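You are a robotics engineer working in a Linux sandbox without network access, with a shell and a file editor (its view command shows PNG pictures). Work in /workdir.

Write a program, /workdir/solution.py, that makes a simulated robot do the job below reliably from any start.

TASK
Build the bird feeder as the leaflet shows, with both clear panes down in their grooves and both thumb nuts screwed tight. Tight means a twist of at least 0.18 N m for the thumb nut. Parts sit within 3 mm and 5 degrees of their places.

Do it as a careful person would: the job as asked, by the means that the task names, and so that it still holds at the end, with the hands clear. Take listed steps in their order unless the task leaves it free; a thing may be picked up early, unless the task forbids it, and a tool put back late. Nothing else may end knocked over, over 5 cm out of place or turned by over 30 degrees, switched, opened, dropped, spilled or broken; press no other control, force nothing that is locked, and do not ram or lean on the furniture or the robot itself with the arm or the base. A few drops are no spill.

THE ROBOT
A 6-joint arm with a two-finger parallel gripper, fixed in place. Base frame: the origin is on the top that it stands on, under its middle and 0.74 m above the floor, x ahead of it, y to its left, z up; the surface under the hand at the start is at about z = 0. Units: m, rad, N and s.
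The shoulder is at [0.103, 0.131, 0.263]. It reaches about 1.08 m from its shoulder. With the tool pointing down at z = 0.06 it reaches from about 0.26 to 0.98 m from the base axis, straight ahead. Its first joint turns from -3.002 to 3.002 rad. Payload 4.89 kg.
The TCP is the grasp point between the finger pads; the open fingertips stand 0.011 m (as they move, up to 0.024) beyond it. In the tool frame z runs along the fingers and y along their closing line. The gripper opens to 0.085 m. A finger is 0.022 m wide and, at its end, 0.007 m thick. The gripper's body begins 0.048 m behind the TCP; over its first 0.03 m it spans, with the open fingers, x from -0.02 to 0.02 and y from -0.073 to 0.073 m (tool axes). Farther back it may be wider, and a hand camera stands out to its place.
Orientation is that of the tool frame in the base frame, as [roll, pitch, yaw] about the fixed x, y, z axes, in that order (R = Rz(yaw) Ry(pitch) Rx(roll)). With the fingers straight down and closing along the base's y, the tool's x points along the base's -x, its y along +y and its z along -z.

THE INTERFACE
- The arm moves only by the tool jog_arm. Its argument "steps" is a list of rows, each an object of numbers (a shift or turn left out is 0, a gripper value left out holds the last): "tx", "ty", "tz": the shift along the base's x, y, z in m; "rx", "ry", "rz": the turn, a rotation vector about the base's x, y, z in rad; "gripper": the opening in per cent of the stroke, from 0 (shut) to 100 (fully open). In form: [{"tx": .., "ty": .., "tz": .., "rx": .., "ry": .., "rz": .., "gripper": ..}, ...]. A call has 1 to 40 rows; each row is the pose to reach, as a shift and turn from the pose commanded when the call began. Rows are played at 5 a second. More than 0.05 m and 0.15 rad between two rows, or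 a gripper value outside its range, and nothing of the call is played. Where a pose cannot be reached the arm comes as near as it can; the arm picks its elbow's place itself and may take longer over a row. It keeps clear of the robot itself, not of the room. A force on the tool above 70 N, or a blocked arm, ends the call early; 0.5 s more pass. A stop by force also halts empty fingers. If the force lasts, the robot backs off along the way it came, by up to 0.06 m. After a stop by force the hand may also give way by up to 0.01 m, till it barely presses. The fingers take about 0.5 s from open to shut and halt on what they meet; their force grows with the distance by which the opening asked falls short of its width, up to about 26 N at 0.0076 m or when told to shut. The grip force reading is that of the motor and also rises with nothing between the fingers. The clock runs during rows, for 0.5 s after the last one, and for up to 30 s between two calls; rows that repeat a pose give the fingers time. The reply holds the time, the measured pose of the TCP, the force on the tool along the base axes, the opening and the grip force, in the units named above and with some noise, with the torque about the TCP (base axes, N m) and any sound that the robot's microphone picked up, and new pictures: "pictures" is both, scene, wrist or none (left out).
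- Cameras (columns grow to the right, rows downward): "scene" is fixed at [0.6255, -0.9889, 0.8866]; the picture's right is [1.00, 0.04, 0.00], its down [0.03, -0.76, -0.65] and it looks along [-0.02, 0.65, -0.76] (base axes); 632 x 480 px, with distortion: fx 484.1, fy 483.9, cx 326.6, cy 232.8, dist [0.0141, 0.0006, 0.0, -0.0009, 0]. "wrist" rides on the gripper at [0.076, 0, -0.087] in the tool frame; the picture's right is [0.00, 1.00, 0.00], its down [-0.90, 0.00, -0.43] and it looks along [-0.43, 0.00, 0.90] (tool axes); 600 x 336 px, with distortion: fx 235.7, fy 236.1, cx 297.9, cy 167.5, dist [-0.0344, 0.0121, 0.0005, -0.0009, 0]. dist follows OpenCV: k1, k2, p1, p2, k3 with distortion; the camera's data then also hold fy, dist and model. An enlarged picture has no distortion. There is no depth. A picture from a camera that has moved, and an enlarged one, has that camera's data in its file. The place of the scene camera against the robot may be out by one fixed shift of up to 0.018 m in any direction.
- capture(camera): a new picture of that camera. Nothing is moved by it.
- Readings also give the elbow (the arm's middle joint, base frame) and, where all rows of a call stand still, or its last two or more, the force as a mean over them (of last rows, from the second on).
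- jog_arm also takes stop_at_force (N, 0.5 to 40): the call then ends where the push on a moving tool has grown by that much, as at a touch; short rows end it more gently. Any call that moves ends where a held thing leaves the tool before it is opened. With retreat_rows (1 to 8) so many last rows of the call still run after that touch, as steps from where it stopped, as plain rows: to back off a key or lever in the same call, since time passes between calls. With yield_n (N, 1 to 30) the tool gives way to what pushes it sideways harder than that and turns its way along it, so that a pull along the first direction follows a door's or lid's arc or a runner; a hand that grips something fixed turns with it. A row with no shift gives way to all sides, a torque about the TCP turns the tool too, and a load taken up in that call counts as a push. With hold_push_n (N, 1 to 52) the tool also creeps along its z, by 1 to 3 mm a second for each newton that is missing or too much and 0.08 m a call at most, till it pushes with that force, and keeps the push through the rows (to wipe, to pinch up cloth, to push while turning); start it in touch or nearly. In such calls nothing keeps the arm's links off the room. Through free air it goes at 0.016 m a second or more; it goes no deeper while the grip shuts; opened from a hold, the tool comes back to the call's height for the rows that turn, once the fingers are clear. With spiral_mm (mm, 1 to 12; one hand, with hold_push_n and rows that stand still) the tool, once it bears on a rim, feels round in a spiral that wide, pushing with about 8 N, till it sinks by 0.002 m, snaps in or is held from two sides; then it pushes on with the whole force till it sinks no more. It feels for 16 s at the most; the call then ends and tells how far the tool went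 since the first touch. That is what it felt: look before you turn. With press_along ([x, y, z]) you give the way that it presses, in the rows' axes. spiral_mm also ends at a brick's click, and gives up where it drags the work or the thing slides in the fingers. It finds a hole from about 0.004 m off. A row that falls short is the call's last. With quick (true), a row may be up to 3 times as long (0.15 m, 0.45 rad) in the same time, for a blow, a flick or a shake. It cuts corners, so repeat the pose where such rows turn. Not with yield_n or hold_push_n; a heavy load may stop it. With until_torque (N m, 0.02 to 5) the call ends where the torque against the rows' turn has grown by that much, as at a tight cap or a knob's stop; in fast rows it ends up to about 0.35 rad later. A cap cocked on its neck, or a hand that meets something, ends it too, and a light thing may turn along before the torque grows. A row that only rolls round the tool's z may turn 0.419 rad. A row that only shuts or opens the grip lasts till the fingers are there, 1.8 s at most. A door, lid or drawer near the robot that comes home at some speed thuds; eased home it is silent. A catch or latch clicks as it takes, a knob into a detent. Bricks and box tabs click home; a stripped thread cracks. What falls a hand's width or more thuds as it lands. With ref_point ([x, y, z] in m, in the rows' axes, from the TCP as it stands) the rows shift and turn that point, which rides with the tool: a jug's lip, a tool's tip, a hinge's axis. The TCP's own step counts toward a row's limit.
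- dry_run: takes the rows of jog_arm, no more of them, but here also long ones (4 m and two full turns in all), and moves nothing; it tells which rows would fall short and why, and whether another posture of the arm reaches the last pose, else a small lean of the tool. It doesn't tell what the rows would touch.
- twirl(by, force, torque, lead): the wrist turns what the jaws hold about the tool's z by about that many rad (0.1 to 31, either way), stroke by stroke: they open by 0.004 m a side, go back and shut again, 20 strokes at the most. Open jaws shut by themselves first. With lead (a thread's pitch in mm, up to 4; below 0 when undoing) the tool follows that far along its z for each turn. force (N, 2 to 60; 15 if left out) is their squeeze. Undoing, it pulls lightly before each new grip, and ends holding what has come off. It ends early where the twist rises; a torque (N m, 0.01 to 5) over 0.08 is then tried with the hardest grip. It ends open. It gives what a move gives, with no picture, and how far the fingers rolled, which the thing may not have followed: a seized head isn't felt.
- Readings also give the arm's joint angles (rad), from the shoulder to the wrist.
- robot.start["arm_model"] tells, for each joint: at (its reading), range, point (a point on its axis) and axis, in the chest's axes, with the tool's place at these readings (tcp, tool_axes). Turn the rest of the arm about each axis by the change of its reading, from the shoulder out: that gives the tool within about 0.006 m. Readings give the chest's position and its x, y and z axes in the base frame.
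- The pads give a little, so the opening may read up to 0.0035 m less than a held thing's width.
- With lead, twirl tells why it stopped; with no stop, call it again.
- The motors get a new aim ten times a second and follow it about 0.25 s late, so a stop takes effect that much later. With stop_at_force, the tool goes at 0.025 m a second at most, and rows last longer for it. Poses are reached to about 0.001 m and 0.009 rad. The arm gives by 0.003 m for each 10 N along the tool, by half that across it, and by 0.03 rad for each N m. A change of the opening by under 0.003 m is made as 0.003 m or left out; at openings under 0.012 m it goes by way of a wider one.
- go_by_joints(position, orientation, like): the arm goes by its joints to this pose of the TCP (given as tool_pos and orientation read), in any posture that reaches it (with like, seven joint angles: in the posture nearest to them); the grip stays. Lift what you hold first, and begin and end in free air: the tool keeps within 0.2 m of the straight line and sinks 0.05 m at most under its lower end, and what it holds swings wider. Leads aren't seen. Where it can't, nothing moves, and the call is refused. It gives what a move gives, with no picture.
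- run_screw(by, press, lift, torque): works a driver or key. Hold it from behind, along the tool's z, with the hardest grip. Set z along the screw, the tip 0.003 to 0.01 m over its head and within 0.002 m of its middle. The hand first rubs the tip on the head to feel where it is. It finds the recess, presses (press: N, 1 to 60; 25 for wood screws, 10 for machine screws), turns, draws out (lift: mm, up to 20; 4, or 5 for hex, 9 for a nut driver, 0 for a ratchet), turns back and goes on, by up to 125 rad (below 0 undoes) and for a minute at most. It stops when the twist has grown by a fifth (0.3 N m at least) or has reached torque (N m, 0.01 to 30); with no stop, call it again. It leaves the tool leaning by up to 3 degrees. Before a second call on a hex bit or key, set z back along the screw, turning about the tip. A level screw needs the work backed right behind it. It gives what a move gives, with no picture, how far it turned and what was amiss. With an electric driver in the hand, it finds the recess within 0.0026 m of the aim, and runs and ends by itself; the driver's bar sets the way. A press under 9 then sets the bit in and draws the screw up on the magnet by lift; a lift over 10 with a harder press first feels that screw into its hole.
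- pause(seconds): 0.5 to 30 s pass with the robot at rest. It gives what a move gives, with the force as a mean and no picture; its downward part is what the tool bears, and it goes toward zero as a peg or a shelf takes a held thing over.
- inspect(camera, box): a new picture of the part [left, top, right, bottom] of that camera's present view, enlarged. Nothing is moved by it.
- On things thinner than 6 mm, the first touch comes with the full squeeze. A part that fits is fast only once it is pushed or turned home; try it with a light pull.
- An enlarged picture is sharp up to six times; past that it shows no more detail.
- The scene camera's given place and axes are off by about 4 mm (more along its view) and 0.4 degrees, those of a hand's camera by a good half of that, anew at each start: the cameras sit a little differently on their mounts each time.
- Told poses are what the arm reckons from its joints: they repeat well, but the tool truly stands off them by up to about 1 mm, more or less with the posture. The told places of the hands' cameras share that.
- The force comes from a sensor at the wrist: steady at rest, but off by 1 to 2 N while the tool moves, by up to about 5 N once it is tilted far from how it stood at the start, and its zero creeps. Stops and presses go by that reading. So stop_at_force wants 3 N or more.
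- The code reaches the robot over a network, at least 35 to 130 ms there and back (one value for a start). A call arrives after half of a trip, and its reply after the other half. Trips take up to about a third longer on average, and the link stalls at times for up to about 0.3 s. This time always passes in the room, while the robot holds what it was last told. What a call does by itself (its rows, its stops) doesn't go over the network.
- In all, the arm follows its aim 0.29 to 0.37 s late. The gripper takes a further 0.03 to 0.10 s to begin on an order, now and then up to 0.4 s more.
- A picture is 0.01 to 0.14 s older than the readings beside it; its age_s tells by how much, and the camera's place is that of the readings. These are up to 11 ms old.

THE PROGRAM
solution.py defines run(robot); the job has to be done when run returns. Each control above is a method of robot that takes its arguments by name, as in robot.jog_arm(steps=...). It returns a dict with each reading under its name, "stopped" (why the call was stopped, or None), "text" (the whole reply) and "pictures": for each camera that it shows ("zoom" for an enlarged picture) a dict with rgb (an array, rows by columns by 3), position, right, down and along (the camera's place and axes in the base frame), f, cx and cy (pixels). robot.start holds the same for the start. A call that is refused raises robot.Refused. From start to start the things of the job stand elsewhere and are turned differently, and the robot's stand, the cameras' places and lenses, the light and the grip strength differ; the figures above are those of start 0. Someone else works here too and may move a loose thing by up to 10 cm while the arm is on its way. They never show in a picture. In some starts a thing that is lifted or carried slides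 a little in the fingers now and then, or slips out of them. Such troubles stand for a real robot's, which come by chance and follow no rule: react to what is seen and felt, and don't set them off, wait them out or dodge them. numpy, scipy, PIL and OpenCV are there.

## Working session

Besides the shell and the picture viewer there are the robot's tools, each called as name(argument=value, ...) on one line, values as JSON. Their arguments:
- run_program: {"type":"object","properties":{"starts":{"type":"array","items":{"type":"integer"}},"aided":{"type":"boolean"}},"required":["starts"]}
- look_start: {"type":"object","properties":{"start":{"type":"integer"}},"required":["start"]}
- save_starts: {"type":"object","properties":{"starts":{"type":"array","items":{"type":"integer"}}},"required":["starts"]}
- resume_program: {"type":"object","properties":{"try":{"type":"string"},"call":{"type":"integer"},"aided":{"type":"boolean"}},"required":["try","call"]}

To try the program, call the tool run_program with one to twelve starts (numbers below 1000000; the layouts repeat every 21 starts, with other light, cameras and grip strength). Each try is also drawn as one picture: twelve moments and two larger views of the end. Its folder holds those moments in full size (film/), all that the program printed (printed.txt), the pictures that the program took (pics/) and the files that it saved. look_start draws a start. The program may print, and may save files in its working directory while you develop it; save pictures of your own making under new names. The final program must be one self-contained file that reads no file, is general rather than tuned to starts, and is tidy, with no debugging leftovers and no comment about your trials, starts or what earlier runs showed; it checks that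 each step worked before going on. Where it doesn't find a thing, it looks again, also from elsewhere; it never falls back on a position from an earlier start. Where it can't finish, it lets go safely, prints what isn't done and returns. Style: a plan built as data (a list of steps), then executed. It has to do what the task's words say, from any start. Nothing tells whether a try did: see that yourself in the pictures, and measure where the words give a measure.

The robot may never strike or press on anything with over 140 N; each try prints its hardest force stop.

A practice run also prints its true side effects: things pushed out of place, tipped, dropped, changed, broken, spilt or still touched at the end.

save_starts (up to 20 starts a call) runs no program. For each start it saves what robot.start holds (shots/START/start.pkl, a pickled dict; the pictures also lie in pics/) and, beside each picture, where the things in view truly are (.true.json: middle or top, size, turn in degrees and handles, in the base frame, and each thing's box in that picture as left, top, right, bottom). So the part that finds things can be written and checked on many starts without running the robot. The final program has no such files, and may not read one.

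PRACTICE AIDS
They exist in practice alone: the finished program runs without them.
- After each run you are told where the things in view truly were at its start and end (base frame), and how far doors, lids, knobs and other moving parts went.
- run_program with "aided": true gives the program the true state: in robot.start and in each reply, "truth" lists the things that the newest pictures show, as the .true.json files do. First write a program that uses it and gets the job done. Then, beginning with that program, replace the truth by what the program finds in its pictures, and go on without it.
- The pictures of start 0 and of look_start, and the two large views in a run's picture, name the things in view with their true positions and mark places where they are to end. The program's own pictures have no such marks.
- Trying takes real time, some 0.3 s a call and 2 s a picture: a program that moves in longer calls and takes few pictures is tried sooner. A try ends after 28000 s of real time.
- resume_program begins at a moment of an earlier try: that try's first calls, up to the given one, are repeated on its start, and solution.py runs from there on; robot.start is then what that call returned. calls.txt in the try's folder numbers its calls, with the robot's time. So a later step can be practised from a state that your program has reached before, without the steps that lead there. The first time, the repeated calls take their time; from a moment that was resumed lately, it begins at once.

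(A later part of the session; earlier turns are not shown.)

```bash
cd /workdir; cat src/00_head.py src/10_shapes.py src/20_kit.py
```

```text
"""Builds the bird feeder of the leaflet with a six-joint arm, a parallel gripper and two cameras."""
import copy
import math
from dataclasses import dataclass
from functools import cache, cached_property
from itertools import chain, islice, product

import cv2
import numpy as np
from scipy import ndimage
from scipy.spatial.transform import Rotation

MM = 0.001
DEG = math.pi / 180
UP = np.array([0.0, 0.0, 1.0])


class Trouble(Exception):
    """A step did not work out; the message says what was seen or felt."""


# ---------------------------------------------------------------- geometry

def unit(v):
    v = np.asarray(v, float)
    return v / np.maximum(np.linalg.norm(v, axis=-1, keepdims=True), 1e-12)


def rot(vector):
    return cv2.Rodrigues(np.asarray(vector, float))[0]


def rotvec(matrix):
    return Rotation.from_matrix(matrix).as_rotvec()


def pose(position=(0, 0, 0), turn=None):
    T = np.eye(4)
    T[:3, 3] = position
    if turn is not None:
        T[:3, :3] = turn
    return T


def flat(x=0.0, y=0.0, z=0.0, yaw=0.0):
    return pose((x, y, z), rot(UP * yaw))


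def inverse(T):
    return pose(-T[:3, :3].T @ T[:3, 3], T[:3, :3].T)


def apply(T, points):
    return np.asarray(points, float) @ T[:3, :3].T + T[:3, 3]


def shifted(T, by):
    return pose(T[:3, 3] + by, T[:3, :3])


def at_height(T, height):
    return shifted(T, UP * (height - T[2, 3]))


def twisted(T, twist):
    """T after a shift and a turn in its own axes."""
    return T @ pose(twist[:3], rot(twist[3:]))


def yaw_of(T):
    return math.atan2(T[1, 0], T[0, 0])


def tilt_of(T):
    return math.acos(np.clip(T[2, 2], -1, 1))


def levelled(T):
    return flat(T[0, 3], T[1, 3], 0, yaw_of(T))


def wrap(angle, period=2 * math.pi):
    return (angle + period / 2) % period - period / 2


def heading(angle):
    return np.array([math.cos(angle), math.sin(angle), 0.0])


def apart(A, B):
    """Distance and angle between two poses."""
    cosine = (np.sum(A[:3, :3] * B[:3, :3]) - 1) / 2
    return math.dist(A[:3, 3], B[:3, 3]), math.acos(min(max(cosine, -1), 1))


def between(A, B, share):
    turn = rot(rotvec(B[:3, :3] @ A[:3, :3].T) * share)
    return pose(A[:3, 3] + (B[:3, 3] - A[:3, 3]) * share, turn @ A[:3, :3])


def straight(A, B, step=0.045, turn=0.135):
    """Poses from A (left out) to B, at most so far apart."""
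    distance, angle = apart(A, B)
    count = max(1, math.ceil(max(distance / step, angle / turn)))
    return [between(A, B, (i + 1) / count) for i in range(count)]


def hand(position, facing, lean=0.0):
    """Tool pose with the fingers down, the camera looking toward `facing`, the fingertips leaning that way."""
    ahead = heading(facing)
    side = np.cross(UP, ahead)
    return pose(position, rot(-side * lean) @ np.column_stack([-ahead, side, -UP]))


def thinned(rows, most):
    return np.asarray(rows)[np.linspace(0, len(rows) - 1, min(most, len(rows))).astype(int)]


def square(radius, step):
    """Level offsets on a grid."""
    ticks = np.arange(-math.ceil(radius / step), math.ceil(radius / step) + 1) * step
    return np.stack([*np.meshgrid(ticks, ticks, indexing="ij"), np.zeros((len(ticks),) * 2)], -1)


def leeway(x, y, z, roll, pitch, yaw):
    """How far a pose may plausibly be off, given in mm and degrees."""
    return np.array([x * MM, y * MM, z * MM, roll * DEG, pitch * DEG, yaw * DEG])


# ---------------------------------------------------------------- shapes

ALONG_X = np.array([[0.0, 0, 1], [1, 0, 0], [0, 1, 0]])
ALONG_Y = np.array([[1.0, 0, 0], [0, 0, -1], [0, 1, 0]])
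FACES = 18
NO_SOLIDS = np.zeros((0, FACES, 4))


class Shape:
    """Convex solids and the edges that show on them. Sizes are given in mm and kept in m."""

    def __init__(self, colour=None, spacing=3.0):
        self.colour, self.spacing = colour, spacing
        self.solids = NO_SOLIDS                     # outward normal and offset of each face
        self.edges = np.zeros((0, 7))               # point, direction, signed radius of a round flank
        self.skin = np.zeros((0, 3))                # points all over the surface
        self.paint = {}                             # colour: points that show it

    def line(self, a, b, radius=0.0):
        a, b = np.array(a, float), np.array(b, float)
        count = max(1, int(np.linalg.norm(b - a) / self.spacing + 0.37))
        points = a + (b - a) * ((np.arange(count) + 0.5) / count)[:, None]
        rest = np.tile([*unit(b - a), radius * MM], (count, 1))
        self.edges = np.vstack([self.edges, np.hstack([points * MM, rest])])
        return self

    def path(self, *points):
            self.line(a, b)
        return self

    def ring(self, centre, radius, axes=np.eye(3), count=None):
        count = count or max(16, int(2 * math.pi * radius / self.spacing))
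        angles = (np.arange(count) + 0.5) * 2 * math.pi / count
        out = np.column_stack([np.cos(angles), np.sin(angles), np.zeros(count)])
        rows = [(out @ axes.T * radius + centre) * MM, np.cross(UP, out) @ axes.T, np.zeros((count, 1))]
        self.edges = np.vstack([self.edges, np.hstack(rows)])
        return self

    def prism(self, outline, low, high, axes=np.eye(3), edges=True, painted=True):
        """A convex, anticlockwise outline drawn out along the third of the axes."""
        outline = np.array(outline, float)
        foot, top = (np.column_stack([outline, np.full(len(outline), h)]) @ axes.T for h in (low, high))
        normals = unit(np.cross(np.roll(foot, -1, 0) - foot, axes[:, 2]))
        faces = [[*n, n @ p * MM] for n, p in zip(normals, foot)]
        faces += [[*-axes[:, 2], -low * MM]] + [[*axes[:, 2], high * MM]] * (FACES - 1 - len(outline))
        self.solids = np.concatenate([self.solids, [faces]])
        middle = (foot.mean(0) + top.mean(0)) / 2
        skin = []
        for i in range(len(outline)):
            if edges:
                self.line(foot[i - 1], foot[i]).line(top[i - 1], top[i]).line(foot[i], top[i])
            across = np.linspace(foot[i - 1], foot[i], int(np.linalg.norm(foot[i] - foot[i - 1]) / 9) + 1, False)
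            for rise in np.linspace(0, high - low, int((high - low) / 9) + 2):
                skin.append(across + rise * axes[:, 2])
            skin += [(across + foot.mean(0)) / 2 + rise * axes[:, 2] for rise in (0, high - low)]
        skin = np.vstack(skin)
        self.skin = np.vstack([self.skin, skin * MM])
        if painted:
            some = skin[np.random.default_rng(0).permutation(len(skin))[:40]]
            self.painted(self.colour, (middle + 0.75 * (some - middle)) * MM)
        return self

    def box(self, x, y, z, **how):
        (x0, x1), (y0, y1) = sorted(x), sorted(y)
        return self.prism([(x0, y0), (x1, y0), (x1, y1), (x0, y1)], *z, **how)

    def cylinder(self, centre, radius, low, high, axes=np.eye(3), rims=(0, 1), flanks=True, painted=True):
        angles = np.arange(FACES - 2) * 2 * math.pi / (FACES - 2)
        outline = np.column_stack([np.cos(angles), np.sin(angles)]) * radius + centre
        self.prism(outline, low, high, axes, edges=False, painted=painted)
        ends = [axes @ (*centre, h) for h in (low, high)]
        for rim in rims:
            self.ring(ends[rim], radius, axes)
        return self.line(*ends, radius).line(*ends, -radius) if flanks else self

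    def turned(self, radius, height, chamfer):
        """An upright cylinder with both rims chamfered."""
        self.cylinder((0, 0), radius, chamfer, height - chamfer)
        self.skin = np.vstack([self.skin, [(0, 0, 0), (0, 0, height * MM)]])
        return self

    def add(self, other, T):
        edges = np.hstack([apply(T, other.edges[:, :3]), other.edges[:, 3:6] @ T[:3, :3].T, other.edges[:, 6:]])
        self.edges = np.vstack([self.edges, edges])
        self.solids = np.concatenate([self.solids, other.solids_at(T)])
        self.skin = np.vstack([self.skin, apply(T, other.skin)])
        for colour, points in other.paint.items():
            self.painted(colour, apply(T, points))
        return self

    def painted(self, colour, points):
        self.paint[colour] = np.vstack([self.paint.get(colour, points[:0]), points])

    @cached_property
    def bounds(self):
        return self.skin.min(0), self.skin.max(0)

    @cached_property
    def middle(self):
        return sum(self.bounds) / 2

    @cached_property
    def radius(self):
        return np.linalg.norm(self.skin - self.middle, axis=1).max()

    def footprint(self, T):
        return cv2.convexHull(apply(T, self.skin)[:, :2].astype(np.float32) * 1000)

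    def solids_at(self, T):
        normals = self.solids[..., :3] @ T[:3, :3].T
        return np.concatenate([normals, (self.solids[..., 3] + normals @ T[:3, 3])[..., None]], -1)


def outline(edges, T, eye):
    """Edge points and their directions at one pose or at many, with round flanks as seen from the eye."""
    turn, radius = np.swapaxes(T[..., :3, :3], -1, -2), edges[:, 6:]
    points, along = edges[:, :3] @ turn + T[..., None, :3, 3], edges[:, 3:6] @ turn
    if not radius.any():
        return points, along
    toward = eye - points
    toward -= along * np.sum(toward * along, -1, keepdims=True)
    near = np.minimum(abs(radius) / np.maximum(np.linalg.norm(toward, axis=-1, keepdims=True), 1e-9), 1)
    toward = unit(toward)
    return points + abs(radius) * near * toward + radius * np.sqrt(1 - near ** 2) * np.cross(along, toward), along


def crossed(eye, points, solids, grow):
    """For each solid and point, whether the way from the eye to the point runs through the grown solid."""
    room = (solids[..., 3] + grow - solids[..., :3] @ eye).astype(np.float32)[..., None]
    speed = (solids[..., :3] @ (points - eye).T).astype(np.float32)
    when = room / np.where(abs(speed) < 1e-9, np.float32(1e-9), speed)
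    enter = np.where(speed <= -1e-9, when, 0).max(1)
    leave = np.where(speed > -1e-9, when, 1).min(1)
    return np.maximum(enter, 0) < np.minimum(leave, 1)


def hidden(eye, points, solids, grow=-0.3 * MM):
    """Which of the points the solids hide from the eye."""
    if not len(solids) or not len(points):
        return np.zeros(len(points), bool)
    middle = points.mean(0, keepdims=True)
    near = crossed(eye, middle, solids, np.linalg.norm(points - middle, axis=1).max() + max(grow, 0))[:, 0]
    return crossed(eye, points, solids[near], grow).any(0)


def distances(points, solids):
    """How far each point is outside the nearest solid (never more than the true distance)."""
    if not len(solids) or not len(points):
        return np.ones(len(points))
    return (solids[..., :3] @ points.T - solids[..., 3:]).max(1).min(0)


class Relief:
    """The height of what stands on the table, on a grid, with everything made `margin` wider."""
    CELL, HALF = 4 * MM, 330

    def __init__(self, things, margin=0.0):
        self.heights = np.zeros((2 * self.HALF + 1,) * 2, np.float32)
        for thing in things:
            cells = self.cells(thing.skin)
            window = tuple(slice(max(k.min() - 1, 0), min(k.max() + 2, len(self.heights))) for k in cells)
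            places = (np.moveaxis(np.mgrid[window], 0, -1) - self.HALF) * self.CELL
            for faces in thing.kind.shape.solids_at(thing.T):
                slope, rise = faces[:, :2], np.where(abs(faces[:, 2]) < 1e-6, 1e-6, faces[:, 2])
                levels = (faces[:, 3] + np.linalg.norm(slope, axis=1) * self.CELL / 2 - places @ slope.T) / rise
                top, bottom = levels[..., rise > 0].min(-1), levels[..., rise < 0].max(-1)
                self.heights[window] = np.maximum(self.heights[window], np.where(top > bottom, top, 0))
        disc = cv2.getStructuringElement(cv2.MORPH_ELLIPSE, (2 * round(margin / self.CELL) + 1,) * 2)
        self.heights = cv2.dilate(self.heights, disc)

    def cells(self, points):
        cells = np.clip(np.rint(points[..., :2] / self.CELL).astype(int) + self.HALF, 0, 2 * self.HALF)
        return cells[..., 0], cells[..., 1]

    def under(self, points):
        return self.heights[self.cells(points)]

    def sunk(self, points):
        """How far a set of points has to rise to be above everything."""
        return np.max(self.under(points) - points[..., 2], -1)


# ---------------------------------------------------------------- the kit

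def floor_shape():
    s = Shape("brown", 4).box((-160, 160), (-100, 100), (0, 18), edges=False)
    for k in (1, -1):
        s.line((-148, 100 * k, 18), (148, 100 * k, 18)).line((160 * k, -88, 18), (160 * k, 88, 18))
        s.cylinder((70 * k, 0), 3.9, 18, 168, rims=(1,), painted=False)
        s.cylinder((25 * k, 0), 3, 18, 24, rims=(1,), flanks=False, painted=False)
        s.box((54.7 * k, 60.5 * k), (-45, 45), (18, 24), painted=False)
        s.box((79.5 * k, 85.4 * k), (-45, 45), (18, 24), painted=False)
        s.ring((128 * k, 45 * k, 18), 6.1).ring((128 * k, -45 * k, 18), 21.1)
        for j in (1, -1):
            for x, y, top in (((60.3, 82), (72.8, 78.3), 41.7), ((60.3, 82), (91.5, 97.6), 41.7),
                              ((76, 82), (78.3, 91.5), 41.7), ((60.3, 76), (78.3, 91.5), 30)):
                s.box(np.multiply(x, k), np.multiply(y, j), (18, top), painted=False)
    return s


def leaflet_shape():
    """The leaning sheet with its printed grid, and the room behind it."""
    s = Shape(spacing=10)
    rise = np.array([0, math.sin(30 * DEG), math.cos(30 * DEG)])
    s.prism([(0.5, 0), (190, 0), (154, 266)], -213, 213, ALONG_X, edges=False, painted=False)
    lines = [((-213, v), (213, v)) for v in (0, 7, 96, 186, 274, 307)]
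    lines += [((u, 0), (u, 307)) for u in (-213, 213)] + [((u, 7), (u, 274)) for u in (-205, -123, 41, 205)]
    lines += [((u, 96), (u, 274)) for u in (-41, 123)]
    for ends in lines:
        s.line(*[(u, 0, 0) + rise * v for u, v in ends])
    return s


def gable_shape():
    """The grooves are in the face toward +y."""
    s = Shape("wood").prism([(-50, 0), (50, 0), (50, 85), (14, 110), (-14, 110), (-50, 85)], -9, 9, ALONG_Y)
    for k in (1, -1):
        near, far = (33.8 * k, 96.3), (38.2 * k, 93.2)
        s.path((near[0], 9, 20), *[(x, y, z) for (x, z), y in ((near, 9), (near, 4), (far, 4), (far, 9))],
               (far[0], 9, 20))
    return s.ring((0, 0, 110), 4.4)


def roof_shape():
    s = Shape("green").box((-95, 95), (-14, 14), (38.3, 58))
    s.prism([(14, 38.3), (68, 0), (70.2, 7.2), (14, 45.5)], -95, 95, ALONG_X, edges=False)
    s.prism([(-68, 0), (-14, 38.3), (-14, 45.5), (-70.2, 7.2)], -95, 95, ALONG_X, edges=False)
    for k in (1, -1):
        s.path((95, 14 * k, 45.5), (95, 70.2 * k, 7.2), (-95, 70.2 * k, 7.2), (-95, 14 * k, 45.5), (95, 14 * k, 45.5))
        s.ring((70 * k, 0, 58), 4.4)
    return s


def perch_rack_shape():
    s = Shape("wood").box((-55, 55), (-40, 40), (0, 4))
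    for x in ((-55, -45), (45, 55)):
        for y in ((-40, -28.3), (-15.7, 15.7), (28.3, 40)):
            s.box(x, y, (4, 21.3))
    return s


def peg_block_shape():
    return Shape("wood").box((-45, 45), (-20, 20), (0, 25)).ring((24, 0, 25), 7.3).ring((-24, 0, 25), 7.3)


def stand_shape():
    s = Shape("wood").box((-45, 45), (-95, 95), (0, 6))
    for slot, half in ((-72, 9.8), (-15, 9.8), (35, 2.3), (75, 2.3)):
        for k in (1, -1):
            s.box((-45, 45), (slot + k * half, slot + k * (half + 6.8)), (6, 26), painted=False)
    return s


def round_shapes():
    perch, peg = Shape("wood").turned(6, 150, 0.8), Shape("red", 2).turned(6, 80, 1.2)
    dish = Shape("blue").cylinder((0, 0), 24.8, 17, 33.7).cylinder((0, 0), 20.6, 0, 17, rims=(0,))
    roll, washer = Shape("wood", 1.5).turned(23.1, 45, 2), Shape("black", 1.5).turned(11, 9, 0.15)
    nut = Shape("brass", 1.5).cylinder((0, 0), 13.5, 5.8, 15.2, rims=(0,)).cylinder((0, 0), 8, 0, 6, painted=False)
    rings = ((peg, 4.9, (0, 80)), (dish, 21.6, (33.7,)), (roll, 7.6, (1.9, 43.1)), (washer, 4.45, (0.6, 8.4)),
             (nut, 12.65, (16,)), (nut, 4.8, (0, 16)))
    for shape, radius, heights in rings:
        for height in heights:
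            shape.ring((0, 0, height), radius)
    return perch, dish, peg, roll, washer, nut


@dataclass
class Pinch:
    """Where the fingers may close on a part, in mm."""
    point: tuple
    width: float
    depth: float                # how far the fingertips may go beyond the point
    axis: tuple = (0, 1, 0)


@dataclass(eq=False)
class Kind:
    """A sort of thing. Its origin is under its middle when its z is up."""
    name: str
    shape: Shape
    turns: int = 2              # it looks the same at this many turns about z; 0 if it is round
    pinches: tuple = ()         # the best first
    lies: tuple = ((0, 0),)     # roll and pitch at which it can rest, the usual one first
    flips: bool = False         # it looks the same upside down
    propped: int = 0            # so many of its lies need its holder
    holds: tuple = ()           # (kind, pose) of what a holder comes with

    @cached_property
    def rests(self):
        """For each of its lies, its pose on the table with its middle over the origin."""
        turns = Rotation.from_euler("xy", self.lies, degrees=True).as_matrix()
        return [pose([*-(R @ self.shape.middle)[:2], -np.min(self.shape.skin @ R[2])], R) for R in turns]

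    @cached_property
    def likes(self):
        """The turns after which it looks the same."""
        turns = [flat(yaw=yaw) for yaw in np.linspace(0, 2 * math.pi, self.turns or 24, endpoint=False)]
        over = pose(2 * self.shape.middle, rot((math.pi, 0, 0)))
        return np.array(turns + [T @ over for T in turns] * self.flips)

    def nearest(self, T, like):
        """Of the poses in which it looks as at T, the one turned nearest to `like`."""
        T = min(T @ self.likes, key=lambda U: apart(U, like)[1])
        return T if self.turns else T @ flat(yaw=yaw_of(inverse(T) @ like))


def along_z(width, depth, *heights):
    return tuple(Pinch((0, 0, height), width, depth) for height in heights)


UPRIGHT, LYING, ON_ITS_SIDE, UPSIDE_DOWN = (0, 0), (0, 90), (90, 0), (180, 0)
ROUND = dict(zip(("perch", "dish", "peg", "roll", "washer", "nut"), round_shapes()))

WEDGE = Kind("seed wedge", Shape("wood").prism([(-20, 0), (20, 0), (20, 12), (0, 26), (-20, 12)], -45, 45, ALONG_X), 2,
             (Pinch((22, 0, 7.5), 40, 4), Pinch((0, 0, 7.5), 40, 4), Pinch((20, 0, 13), 26, 6, UP)),
             (UPRIGHT, LYING, ON_ITS_SIDE, (145, 0)))
PERCH = Kind("perch", ROUND["perch"], 0, along_z(12, 8, 75, 45, 20), (LYING,), True)
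DISH = Kind("water dish", ROUND["dish"], 0, along_z(50, 8, 26, 21) + along_z(41, 4, 7), (UPRIGHT, LYING, UPSIDE_DOWN))
PEG = Kind("suet peg", ROUND["peg"], 0, along_z(12, 10, 68, 45), (UPRIGHT, LYING), True, 1)
ROLL = Kind("suet roll", ROUND["roll"], 0, along_z(46, 11, 30), (UPRIGHT, LYING), True)
GABLE = Kind("gable", gable_shape(), 1,
             (Pinch((0, 0, 98), 18, 10), *(Pinch((k * x, 0, z), 18, 10) for x, z in ((38, 76), (38, 40), (38, 14))
                                           for k in (1, -1)), Pinch((0, 0, 12), 18, 10)),
             (UPRIGHT, LYING, (0, -90), ON_ITS_SIDE, (-90, 0)))
PANE = Kind("pane", Shape("glass").box((-65, 65), (-1.5, 1.5), (0, 76)), 2,
            (Pinch((0, 0, 66), 3, 10), Pinch((45, 0, 62), 3, 10), Pinch((53, 0, 38), 3, 10),
             Pinch((0, 0, 38), 76, 1.2, UP), Pinch((30, 0, 38), 76, 1.2, UP)), (UPRIGHT, LYING, ON_ITS_SIDE), True, 2)
ROOF = Kind("roof", roof_shape(), 2, (Pinch((0, 0, 52), 28, 5), Pinch((35, 0, 52), 28, 5)))
WASHER = Kind("washer", ROUND["washer"], 0, along_z(22, 5, 6.5), (UPRIGHT, LYING), True)
NUT = Kind("thumb nut", ROUND["nut"], 0, along_z(27, 5, 11, 8), (UPRIGHT, LYING, UPSIDE_DOWN))

FLOOR = Kind("feeder floor", floor_shape())
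LEAFLET = Kind("leaflet", leaflet_shape(), 1)
PEG_BLOCK = Kind("peg block", peg_block_shape(), holds=tuple((PEG, flat(x * MM, 0, 5 * MM)) for x in (24, -24)))
PERCH_RACK = Kind("perch rack", perch_rack_shape(),
                  holds=tuple((PERCH, flat(0, y * MM, 14 * MM) @ PERCH.rests[0]) for y in (22, -22)))
STAND = Kind("gable stand", stand_shape(), 1, holds=tuple(
    (kind, flat(0, y * MM, 6 * MM)) for kind, y in ((GABLE, -72), (GABLE, -15), (PANE, 35), (PANE, 75))))
```

```bash
cd /workdir; cat src/30_views.py src/35_search.py
```

```text
# ---------------------------------------------------------------- pictures

# Hue and its spread in degrees, then the least and the most depth of colour.
COLOURS = {"brown": (47, 8, 0.28, 0.9), "wood": (62, 11, 0.13, 0.65), "red": (14, 14, 0.65, 9),
           "blue": (-138, 22, 0.25, 9), "green": (132, 25, 0.2, 9), "brass": (75, 14, 0.7, 9),
           "glass": (-175, 35, 0.07, 0.25)}
TONES = np.array([[0.3, 1, 0], [0.5, -1, 1], [0.2, 0, -1]], np.float32)     # brightness and two colour differences


def ramp(values, none, full):
    return np.clip((values - none) / (full - none), 0, 1)


def told_place(picture):
    left, _, right = np.linalg.svd(np.column_stack([picture[name] for name in ("right", "down", "along")]))
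    return pose(picture["position"], left @ right)


class Mount:
    """How a camera sits on what carries it: as told, and the correction that has been found for that."""

    def __init__(self, told):
        self.told, self.twist = told, np.zeros(6)


class View:
    """A picture with its camera. `screens` are the solids of the robot that block its sight."""

    def __init__(self, picture, mount, carrier, screens):
        self.told, self.mount, self.screens = carrier @ mount.told, mount, screens
        self.focal = np.array([picture["f"], picture.get("fy", picture["f"])], float)
        self.middle = np.array([picture["cx"], picture["cy"]], float) - 0.5
        self.dist = np.array(picture.get("dist", np.zeros(5)), float)
        self.rgb = np.ascontiguousarray(picture["rgb"])
        self.size = np.array(self.rgb.shape[1::-1])
        self.maps, self.news = {}, 1.0

    @property
    def camera(self):
        return twisted(self.told, self.mount.twist)

    @property
    def eye(self):
        return self.camera[:3, 3]

    def project(self, points):
        """Pixels of the points, and whether they lie in the picture."""
        local = apply(inverse(self.camera), points)
        depth = np.maximum(local[..., 2], 0.005)
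        x, y = local[..., 0] / depth, local[..., 1] / depth
        if self.dist.any():
            k1, k2, p1, p2, k3 = self.dist
            r = np.minimum(x * x + y * y, 4)
            gain = 1 + r * (k1 + r * (k2 + r * k3))
            x, y = x * gain + 2 * p1 * x * y + p2 * (r + 2 * x * x), y * gain + 2 * p2 * x * y + p1 * (r + 2 * y * y)
        pixels = np.stack([x, y], -1) * self.focal + self.middle
        return pixels, (local[..., 2] > 0.02) & np.all((pixels > 1) & (pixels < self.size - 2), -1)

    def on_level(self, pixels, height):
        """Where the rays through the pixels meet a level plane."""
        plain = (np.reshape(pixels, (-1, 1, 2)) - self.middle) / self.focal
        plain = cv2.undistortPoints(plain, np.eye(3), self.dist).reshape(-1, 2)
        rays = np.column_stack([plain, np.ones(len(plain))]) @ self.camera[:3, :3].T
        return self.eye + rays * (height - self.eye[2]) / np.minimum(rays[:, 2:], -1e-3)

    def sees(self, points, solids=()):
        seen = self.project(points)[1]
        seen[seen] = ~hidden(self.eye, points[seen], self.screens, grow=1.5 * MM)
        seen[seen] = ~hidden(self.eye, points[seen], solids)
        return seen

    def blurred(self, blur):
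        if blur not in self.maps:
            self.maps[blur] = cv2.GaussianBlur(self.rgb.astype(np.float32), (0, 0), blur) + 14
        return self.maps[blur]

    def tones(self):
        """The picture as log brightness and two log colour ratios, which shade and exposure hardly change."""
        return np.log(self.blurred(0.8)) @ TONES

    def share(self, colour):
        """How much each pixel is of that colour, judged against the grey of the table."""
        if "hue" not in self.maps:
            tones = self.tones()
            some = tones[::3, ::3].reshape(-1, 3)
            some = some[some[:, 0] > min(math.log(60), np.median(some[:, 0]))]
            grey = np.array([np.median(some[:, 0]), 0, 0])
            for within in (0.3, 0.15, 0.08):
                near = some[np.linalg.norm(some[:, 1:] - grey[1:], axis=1) < within]
                grey = np.median(near, 0) if len(near) > 200 else grey
            light, red, yellow = np.moveaxis(tones - grey.astype(np.float32), -1, 0)
            self.maps.update(light=light, hue=np.arctan2(yellow, red) / DEG, depth=np.hypot(red, yellow))
        if colour not in self.maps:
            if colour == "black":
                share = ramp(self.maps["light"], -0.4, -0.75) * ramp(self.maps["depth"], 0.3, 0.15)
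            else:
                hue, spread, least, most = COLOURS[colour]
                share = ramp(abs(wrap(self.maps["hue"] - hue, 360)), spread * 1.7, spread)
                share *= ramp(self.maps["depth"], least / 2, least) * ramp(self.maps["depth"], most * 1.4, most)
            self.maps[colour] = share.astype(np.float32)
        return self.maps[colour]

    def beside(self, things, colour):
        """This view with the edges of known things left out, and that colour counting for little on them."""
        view, share, news = copy.copy(self), self.share(colour).copy(), np.ones(self.size[::-1], np.float32)
        solids = np.concatenate([thing.solids for thing in things])
        for thing in things:
            points, along = outline(thing.kind.shape.edges, thing.T, self.eye)
            seen = self.sees(points, solids)
            if seen.any():
                ends = points[seen, None] + along[seen, None] * np.array([[-2 * MM], [2 * MM]])
                cv2.polylines(news, np.rint(self.project(ends)[0]).astype(np.int32), False, 0.0, 4)
                if thing.kind.shape.colour == colour:
                    hull = cv2.convexHull(np.rint(self.project(thing.skin)[0]).astype(np.int32))
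                    share = np.minimum(share, cv2.fillConvexPoly(np.ones_like(share), hull, 0.5))
        view.maps, view.news = {"hue": None, colour: share}, news
        return view

    def edginess(self, spread):
        """For eight directions, how clear an edge runs that way within `spread` pixels."""
        if ("edges", spread) not in self.maps:
            tones = self.tones()
            across, down = (cv2.Sobel(tones, cv2.CV_32F, *way, scale=1 / 8) for way in ((1, 0), (0, 1)))
            xx, xy, yy = (np.sum(a * b, -1) for a, b in ((across, across), (across, down), (down, down)))
            strength, twice = self.news * (xx + yy) / (xx + yy + 0.04 ** 2), np.arctan2(2 * xy, xx - yy)
            disc = cv2.getStructuringElement(cv2.MORPH_ELLIPSE, (2 * spread + 1,) * 2)
            maps = [strength * np.maximum(-np.cos(twice - k * math.pi / 4), 0) ** 2 for k in range(8)]
            maps = np.array([cv2.GaussianBlur(cv2.dilate(m, disc), (0, 0), 0.5 + spread / 2) for m in maps])
            self.maps["edges", spread] = (maps - 0.5 * np.roll(maps, 4, 0)).astype(np.float16)
        return self.maps["edges", spread]

    def cells(self, points):
        """Row and column of each point, held within the picture."""
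        pixels = np.clip(np.rint(self.project(points)[0]), 0, self.size - 1).astype(int)
        return pixels[..., 1], pixels[..., 0]

    def directions(self, points, along):
        """Which of the eight directions each edge takes in the picture."""
        tangent = self.project(points + along * 1e-4)[0] - self.project(points)[0]
        return np.rint(np.arctan2(tangent[..., 1], tangent[..., 0]) * 8 / math.pi).astype(int) % 8

    def pixels_for(self, length, place):
        """About how many pixels a length takes at that place, as a power of two."""
        return int(2 ** np.clip(round(math.log2(length * self.focal[0] / math.dist(place, self.eye))), 0, 4))

    def edge_offsets(self, points, along, reach):
        """Looks for an edge across each point, up to `reach` m to either side.

        Returns its offset (m), its weight, and the direction in space that this offset measures.
        """
        pixels = self.project(points)[0]
        slope = np.stack([(self.project(points + step * 1e-5)[0] - pixels) / 1e-5 for step in np.eye(3)], -1)
        tangent = np.einsum("nij,nj->ni", slope, along)
        length = np.linalg.norm(tangent, axis=1)
        tangent = unit(tangent)
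        normal = tangent[:, ::-1] * [1, -1]
        measure = np.einsum("ni,nij->nj", normal, slope)
        scale = np.linalg.norm(measure, axis=1)
        span = np.maximum(reach * scale, 2.0)[:, None]
        stride = 0.5 if np.median(span) < 8 else 1.0
        count = int(min(np.percentile(span, 80), 60) / stride) + 3
        steps = np.arange(-count, count + 1) * stride
        picture, profile = self.blurred(0.8 if stride < 1 else 1.3), 0
        for aside in (-2, 0, 2):
            at = ((pixels + tangent * aside)[:, None] + normal[:, None] * steps[:, None]).astype(np.float32)
            profile = profile + cv2.remap(picture, at, None, cv2.INTER_LINEAR, borderMode=cv2.BORDER_REPLICATE)
        rises = (profile[:, 2:] - profile[:, :-2]) / (2 * stride)
        change = np.linalg.norm(rises / profile.mean(1, keepdims=True) @ TONES, axis=-1)
        contrast = np.linalg.norm(rises[:, 1:-1] / profile[:, 2:-2] @ TONES, axis=-1)
        before, here, after = change[:, :-2], change[:, 1:-1], change[:, 2:]
        steps, strength = steps[2:-2], contrast ** 2 / (contrast ** 2 + 0.03 ** 2)
        worth = strength * np.exp(-(steps / span) ** 2) * ((here >= before) & (here > after) & (abs(steps) <= span))
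        best = np.arange(len(points)), worth.argmax(1)
        bend = np.minimum(before[best] + after[best] - 2 * here[best], -1e-6)
        offset = steps[best[1]] + stride * np.clip((before[best] - after[best]) / (2 * bend), -0.5, 0.5)
        weight = strength[best] * (worth[best] > 0.03) * np.minimum(length / scale * 1.5, 1)
        return offset / scale, weight, measure / scale[:, None], scale


@dataclass
class Fit:
    T: np.ndarray
    match: float            # share of the edges in sight that were found where the pose puts them
    count: int              # edge points in sight
    colour: float = 0.0     # how much more of the thing's colour lies on it than around it

    @property
    def score(self):
        return self.match + self.colour


def fit(shape, T, views, freedom, reach=4 * MM, others=NO_SOLIDS, frame=None, mount=None, play=np.zeros(6)):
    """Moves a shape from the pose T onto the edges in the views.

    `freedom` is its leeway in the axes of `frame` (its own if left out); `others` are solids that may hide it.
    With `mount`, that camera's seat is fitted too, with the leeway `play`.
    """
    frame = T if frame is None else frame
    local, seat = inverse(frame) @ T, mount.twist if mount else None
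    spread, state = np.maximum(np.concatenate([freedom, play]), 1e-8), np.zeros(12)
    sight, match, count = [None] * len(views), 0.0, 0
    reaches = [reach] * 2 + [max(reach * 0.7 ** k, 0.8 * MM) for k in range(1, 9)]
    for turn, reach in enumerate(reaches):
        rows = []
        for i, view in enumerate(views):
            points, along = outline(shape.edges, T, view.eye)
            if turn % 4 == 0:
                sight[i] = view.sees(points, np.concatenate([shape.solids_at(T), others]))
            points, along = points[sight[i]], along[sight[i]]
            if len(points):
                offset, weight, measure, scale = view.edge_offsets(points, along, reach)
                moves = [sign * part @ F[:3, :3] for sign, F in ((1, T @ inverse(local)), (-1, view.camera))
                         for part in (measure, np.cross(points - F[:3, 3], measure))]
                rows.append(np.column_stack([offset, weight, 0.08 * MM + 0.4 / scale, *moves]))
        if not rows:
            return Fit(T, 0.0, 0)
        rows = np.vstack(rows)
        offset, weight, noise, moves = rows[:, 0], rows[:, 1], rows[:, 2], rows[:, 3:] * spread
        change = np.zeros(12)
        for _ in range(4):
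            trust = weight / (1 + ((offset - moves @ change) / (noise + reach / 4)) ** 2) ** 2 / (3 * noise) ** 2
            change = np.linalg.solve(moves.T * trust @ moves + np.eye(12), moves.T @ (trust * offset) - state / spread)
        state += change * spread
        T = twisted(frame, state[:6]) @ local
        if mount:
            mount.twist = seat + state[6:]
        match = float(np.mean((abs(offset - moves @ change) < 2.5 * noise) & (weight > 0.08)))
        count = len(rows)
    return Fit(T, match, count)


# ---------------------------------------------------------------- finding things

ON_TABLE = leeway(10, 10, 0, 0, 0, 5)
ANYHOW = leeway(5, 5, 5, 8, 8, 8)


def sure(found):
    return found.match > 0.42 and found.score > 1.15 or found.match > 0.85 and found.count > 60


def surround(skin):
    """Points on the table just outside a thing."""
    ways = np.array([heading(a) for a in np.arange(24) * 15 * DEG])
    corners = skin[np.argmax(skin @ ways.T, 0)] * [1, 1, 0] + ways * 7 * MM
    return np.vstack([corners + (np.roll(corners, 1, 0) - corners) * k for k in (0, 0.33, 0.67)])


def likeness(shape, T, views, others, offsets=np.zeros((1, 3)), slack=2 * MM):
    """How well the shape's edges and its colours agree with the views, at T moved by each of the offsets."""
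    solids = np.concatenate([shape.solids_at(T), others])
    around = surround(apply(T, shape.skin))
    total, weights = np.zeros((2, len(offsets))), 0.0
    for view in views:
        points, along = outline(thinned(shape.edges, 160), T, view.eye)
        seen = view.sees(points, solids)
        if seen.sum() < 12:
            continue
        points, along = points[seen], along[seen]
        edges = view.edginess(view.pixels_for(slack, points.mean(0)))
        edges = edges[(view.directions(points, along), *view.cells(points + offsets[:, None]))].mean(1, dtype=float)
        colours = []
        for colour, paint in shape.paint.items():
            inside, outside = apply(T, thinned(paint, 40)), around[view.sees(around, solids)]
            inside = inside[view.sees(inside, others)]
            if len(inside) > 4 and (colour != "glass" or len(shape.paint) == 1):
                shares = [view.share(colour)[view.cells(p + offsets[:, None])].sum(1) / max(len(p), 1)
                          for p in (inside, outside)]
                colours.append(shares[0] - shares[1])
        weight = seen.mean() * min(view.focal[0] / math.dist(points.mean(0), view.eye), 1000)
        total += weight * np.array([edges, np.mean(colours, 0) if colours else edges])
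        weights += weight
    return total / max(weights, 1e-9)


def spots(shape, views, others, centre, radius, most):
    """Places near the centre where the views show the shape's colour."""
    size = np.ptp(shape.skin[:, :2], axis=0).min()
    step = float(np.clip(size / 5, 5 * MM, 15 * MM))
    grid = square(radius + size, step) + [*centre[:2], shape.paint[shape.colour][:, 2].mean()]
    points = grid.reshape(-1, 3)
    shown, looks = np.zeros(len(points)), np.zeros(len(points))
    for view in views:
        seen = view.project(points)[1]
        share = view.share(shape.colour)[view.cells(points)] * seen
        tinted = share > 0.2
        behind = view.eye + (points[tinted] - view.eye) * view.eye[2] / (view.eye[2] - points[0, 2])
        seen[tinted] = view.sees(behind, others)
        weight = seen / np.linalg.norm(points - view.eye, axis=1) ** 2
        shown, looks = shown + share * weight, looks + weight
    shown = (shown / np.maximum(looks, 1e-9)).reshape(grid.shape[:2])
    shown = ndimage.gaussian_filter(shown, size / 4 / step) - 0.7 * ndimage.gaussian_filter(shown, size / step)
    within = np.linalg.norm(grid[..., :2] - centre[:2], axis=-1) < radius + size / 2
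    peaks = np.argwhere((shown == ndimage.maximum_filter(shown, 5)) & (shown > 0.05) & within)
    return [grid[i, j] * [1, 1, 0] for i, j in sorted(peaks, key=lambda p: -shown[tuple(p)])[:most]]


def match_near(shape, yaws, views, others, place, radius):
    """The best fit of the shape, upright on the table and turned by one of the yaws, around a place."""
    around = place + square(radius + shape.radius / 2, radius + shape.radius / 2).reshape(-1, 3) + UP * 0.01
    views = sorted((view for view in views if view.sees(around, others).any()),
                   key=lambda view: math.dist(view.eye, place) + (not view.sees(around[4:5], others)[0]))[:4]
    step, pitch = max(2.5 * MM, radius / 7), yaws[1] - yaws[0] if len(yaws) > 1 else 0.0
    while True:
        offsets, trials = square(radius, step).reshape(-1, 3), []
        for yaw in yaws:
            score = likeness(shape, flat(*place, yaw), views, others, offsets, step * 0.7).sum(0)
            trials.append((score.max(), place + offsets[score.argmax()], yaw))
        _, place, yaw = max(trials, key=lambda trial: trial[0])
        if step < 4.5 * MM:
            break
        radius, step, yaws = 3.5 * step, step / 3, np.unique(yaw + pitch * np.linspace(-1, 1, 5))
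    found = fit(shape, flat(*place, yaw), views, ON_TABLE, max(1.5 * step, 4 * MM), others)
    found.colour = likeness(shape, found.T, views, others)[1, 0]
    return found


def search(shape, turns, views, others, centre, radius, most=6):
    """Fits of the shape upright on the table within the radius of the centre, the best first."""
    size = np.linalg.norm(shape.skin[:, :2], axis=1).max()
    yaws = np.arange(0, 2 * math.pi / turns, max(7 * MM / size, 5 * DEG)) if turns else [0.0]
    fits = [match_near(shape, yaws, views, others, place, max(0.55 * size, 12 * MM))
            for place in spots(shape, views, others, centre, radius, most)]
    return sorted(fits, key=lambda found: -found.score)


class Tumble:
    """Searches for a part that may lie any way on the table or on other things."""

    def __init__(self, kind, views, things):
        self.kind, self.shape, self.relief = kind, kind.shape, Relief(things)
        self.views = [view.beside(things, kind.shape.colour) for view in views]
        self.random = np.random.default_rng(len(views))

    def dropped(self, places, turns):
        """Poses with the part's middle over the places, lowered until it touches."""
        poses = np.tile(np.eye(4), (len(places), 1, 1))
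        poses[:, :3, :3], poses[:, :3, 3] = turns, places - turns @ self.shape.middle
        skin = thinned(self.shape.skin, 90) @ turns.swapaxes(1, 2) + poses[:, None, :3, 3]
        poses[:, 2, 3] += self.relief.sunk(skin)
        return poses

    def scores(self, poses, slack):
        edges, paint = thinned(self.shape.edges, 48), thinned(self.shape.paint[self.shape.colour], 16)
        inside = paint @ poses[:, :3, :3].swapaxes(1, 2) + poses[:, None, :3, 3]
        total, looks = np.zeros(len(poses)), np.zeros(len(poses))
        for view in self.views:
            points, along = outline(edges, poses, view.eye)
            seen = view.project(inside)[1].mean(1)
            maps = view.edginess(view.pixels_for(slack, np.median(poses[:, :3, 3], 0)))
            score = maps[(view.directions(points, along), *view.cells(points))].mean(1, dtype=float)
            total += seen ** 4 * (score + 0.4 * view.share(self.shape.colour)[view.cells(inside)].mean(1))
            looks += seen ** 4
        return total / np.maximum(looks, 2)

    def scatter(self, centre, radius, count):
        """Random poses, most of them where the views show the part's colour."""
        places = (square(radius, max(radius / 90, 4 * MM)) + centre * [1, 1, 0]).reshape(-1, 3)
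        places[:, 2] = self.relief.under(places) + 8 * MM
        seen = np.array([view.project(places)[1] for view in self.views])
        shown = np.array([view.share(self.shape.colour)[view.cells(places)] for view in self.views])
        chance = ((seen * shown).sum(0) / np.maximum(seen.sum(0), 2)) ** 3
        chance += 0.02 * np.exp(-np.sum((places - centre)[:, :2] ** 2, 1) / 0.1 ** 2)
        places = self.random.choice(places, count, p=chance / chance.sum())
        places += self.random.normal(0, self.shape.radius / 3, (count, 3))
        rests = self.random.choice(np.array(self.kind.rests)[:, :3, :3], count)
        tilts = self.random.normal(0, 1, (count, 3)) * self.random.choice([0, 0, 0.15, 0.6], (count, 1))
        yaws = np.outer(self.random.uniform(0, 2 * math.pi, count), UP)
        return self.dropped(places, (Rotation.from_rotvec(tilts) * Rotation.from_rotvec(yaws)).as_matrix() @ rests)

    def climb(self, poses, slack, tries):
        """Each pose moved to the best of some random ones around it, the best first."""
        poses = np.repeat(poses, tries, 0)
        moved = (np.arange(len(poses)) % tries > 0)[:, None]
        shifts, turns = self.random.normal(0, slack, (2, len(poses), 3)) * moved
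        turns[:, :2] *= self.random.random((len(poses), 1)) < 0.5
        turns = Rotation.from_rotvec(turns * 1.3 / self.shape.radius).as_matrix() @ poses[:, :3, :3]
        poses = self.dropped(poses[:, :3, :3] @ self.shape.middle + poses[:, :3, 3] + shifts, turns)
        scores = np.concatenate([self.scores(part, slack) for part in np.array_split(poses, len(poses) // 3000 + 1)])
        best = scores.reshape(-1, tries).argmax(1) + np.arange(0, len(poses), tries)
        return poses[best[np.argsort(-scores[best])]]

    def candidates(self, centre, radius, most=8):
        """The likeliest poses that differ from one another."""
        slack = min(self.shape.radius / 4, 9 * MM)
        poses = self.climb(self.scatter(centre, radius, 24000), slack, 1)
        for count, share in ((600, 1), (400, 1), (300, 0.7), (200, 0.5), (120, 0.35), (80, 0.25), (60, 0.2)):
            poses = self.climb(poses[:count], max(slack * share, 1.2 * MM), 12)
        chosen = []
        for T in poses:
            gaps = (apart(self.kind.nearest(T, U), U) for U in chosen)
            if len(chosen) < most and all(distance > 5 * MM or angle > 8 * DEG for distance, angle in gaps):
                chosen.append(T)
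        return chosen
```

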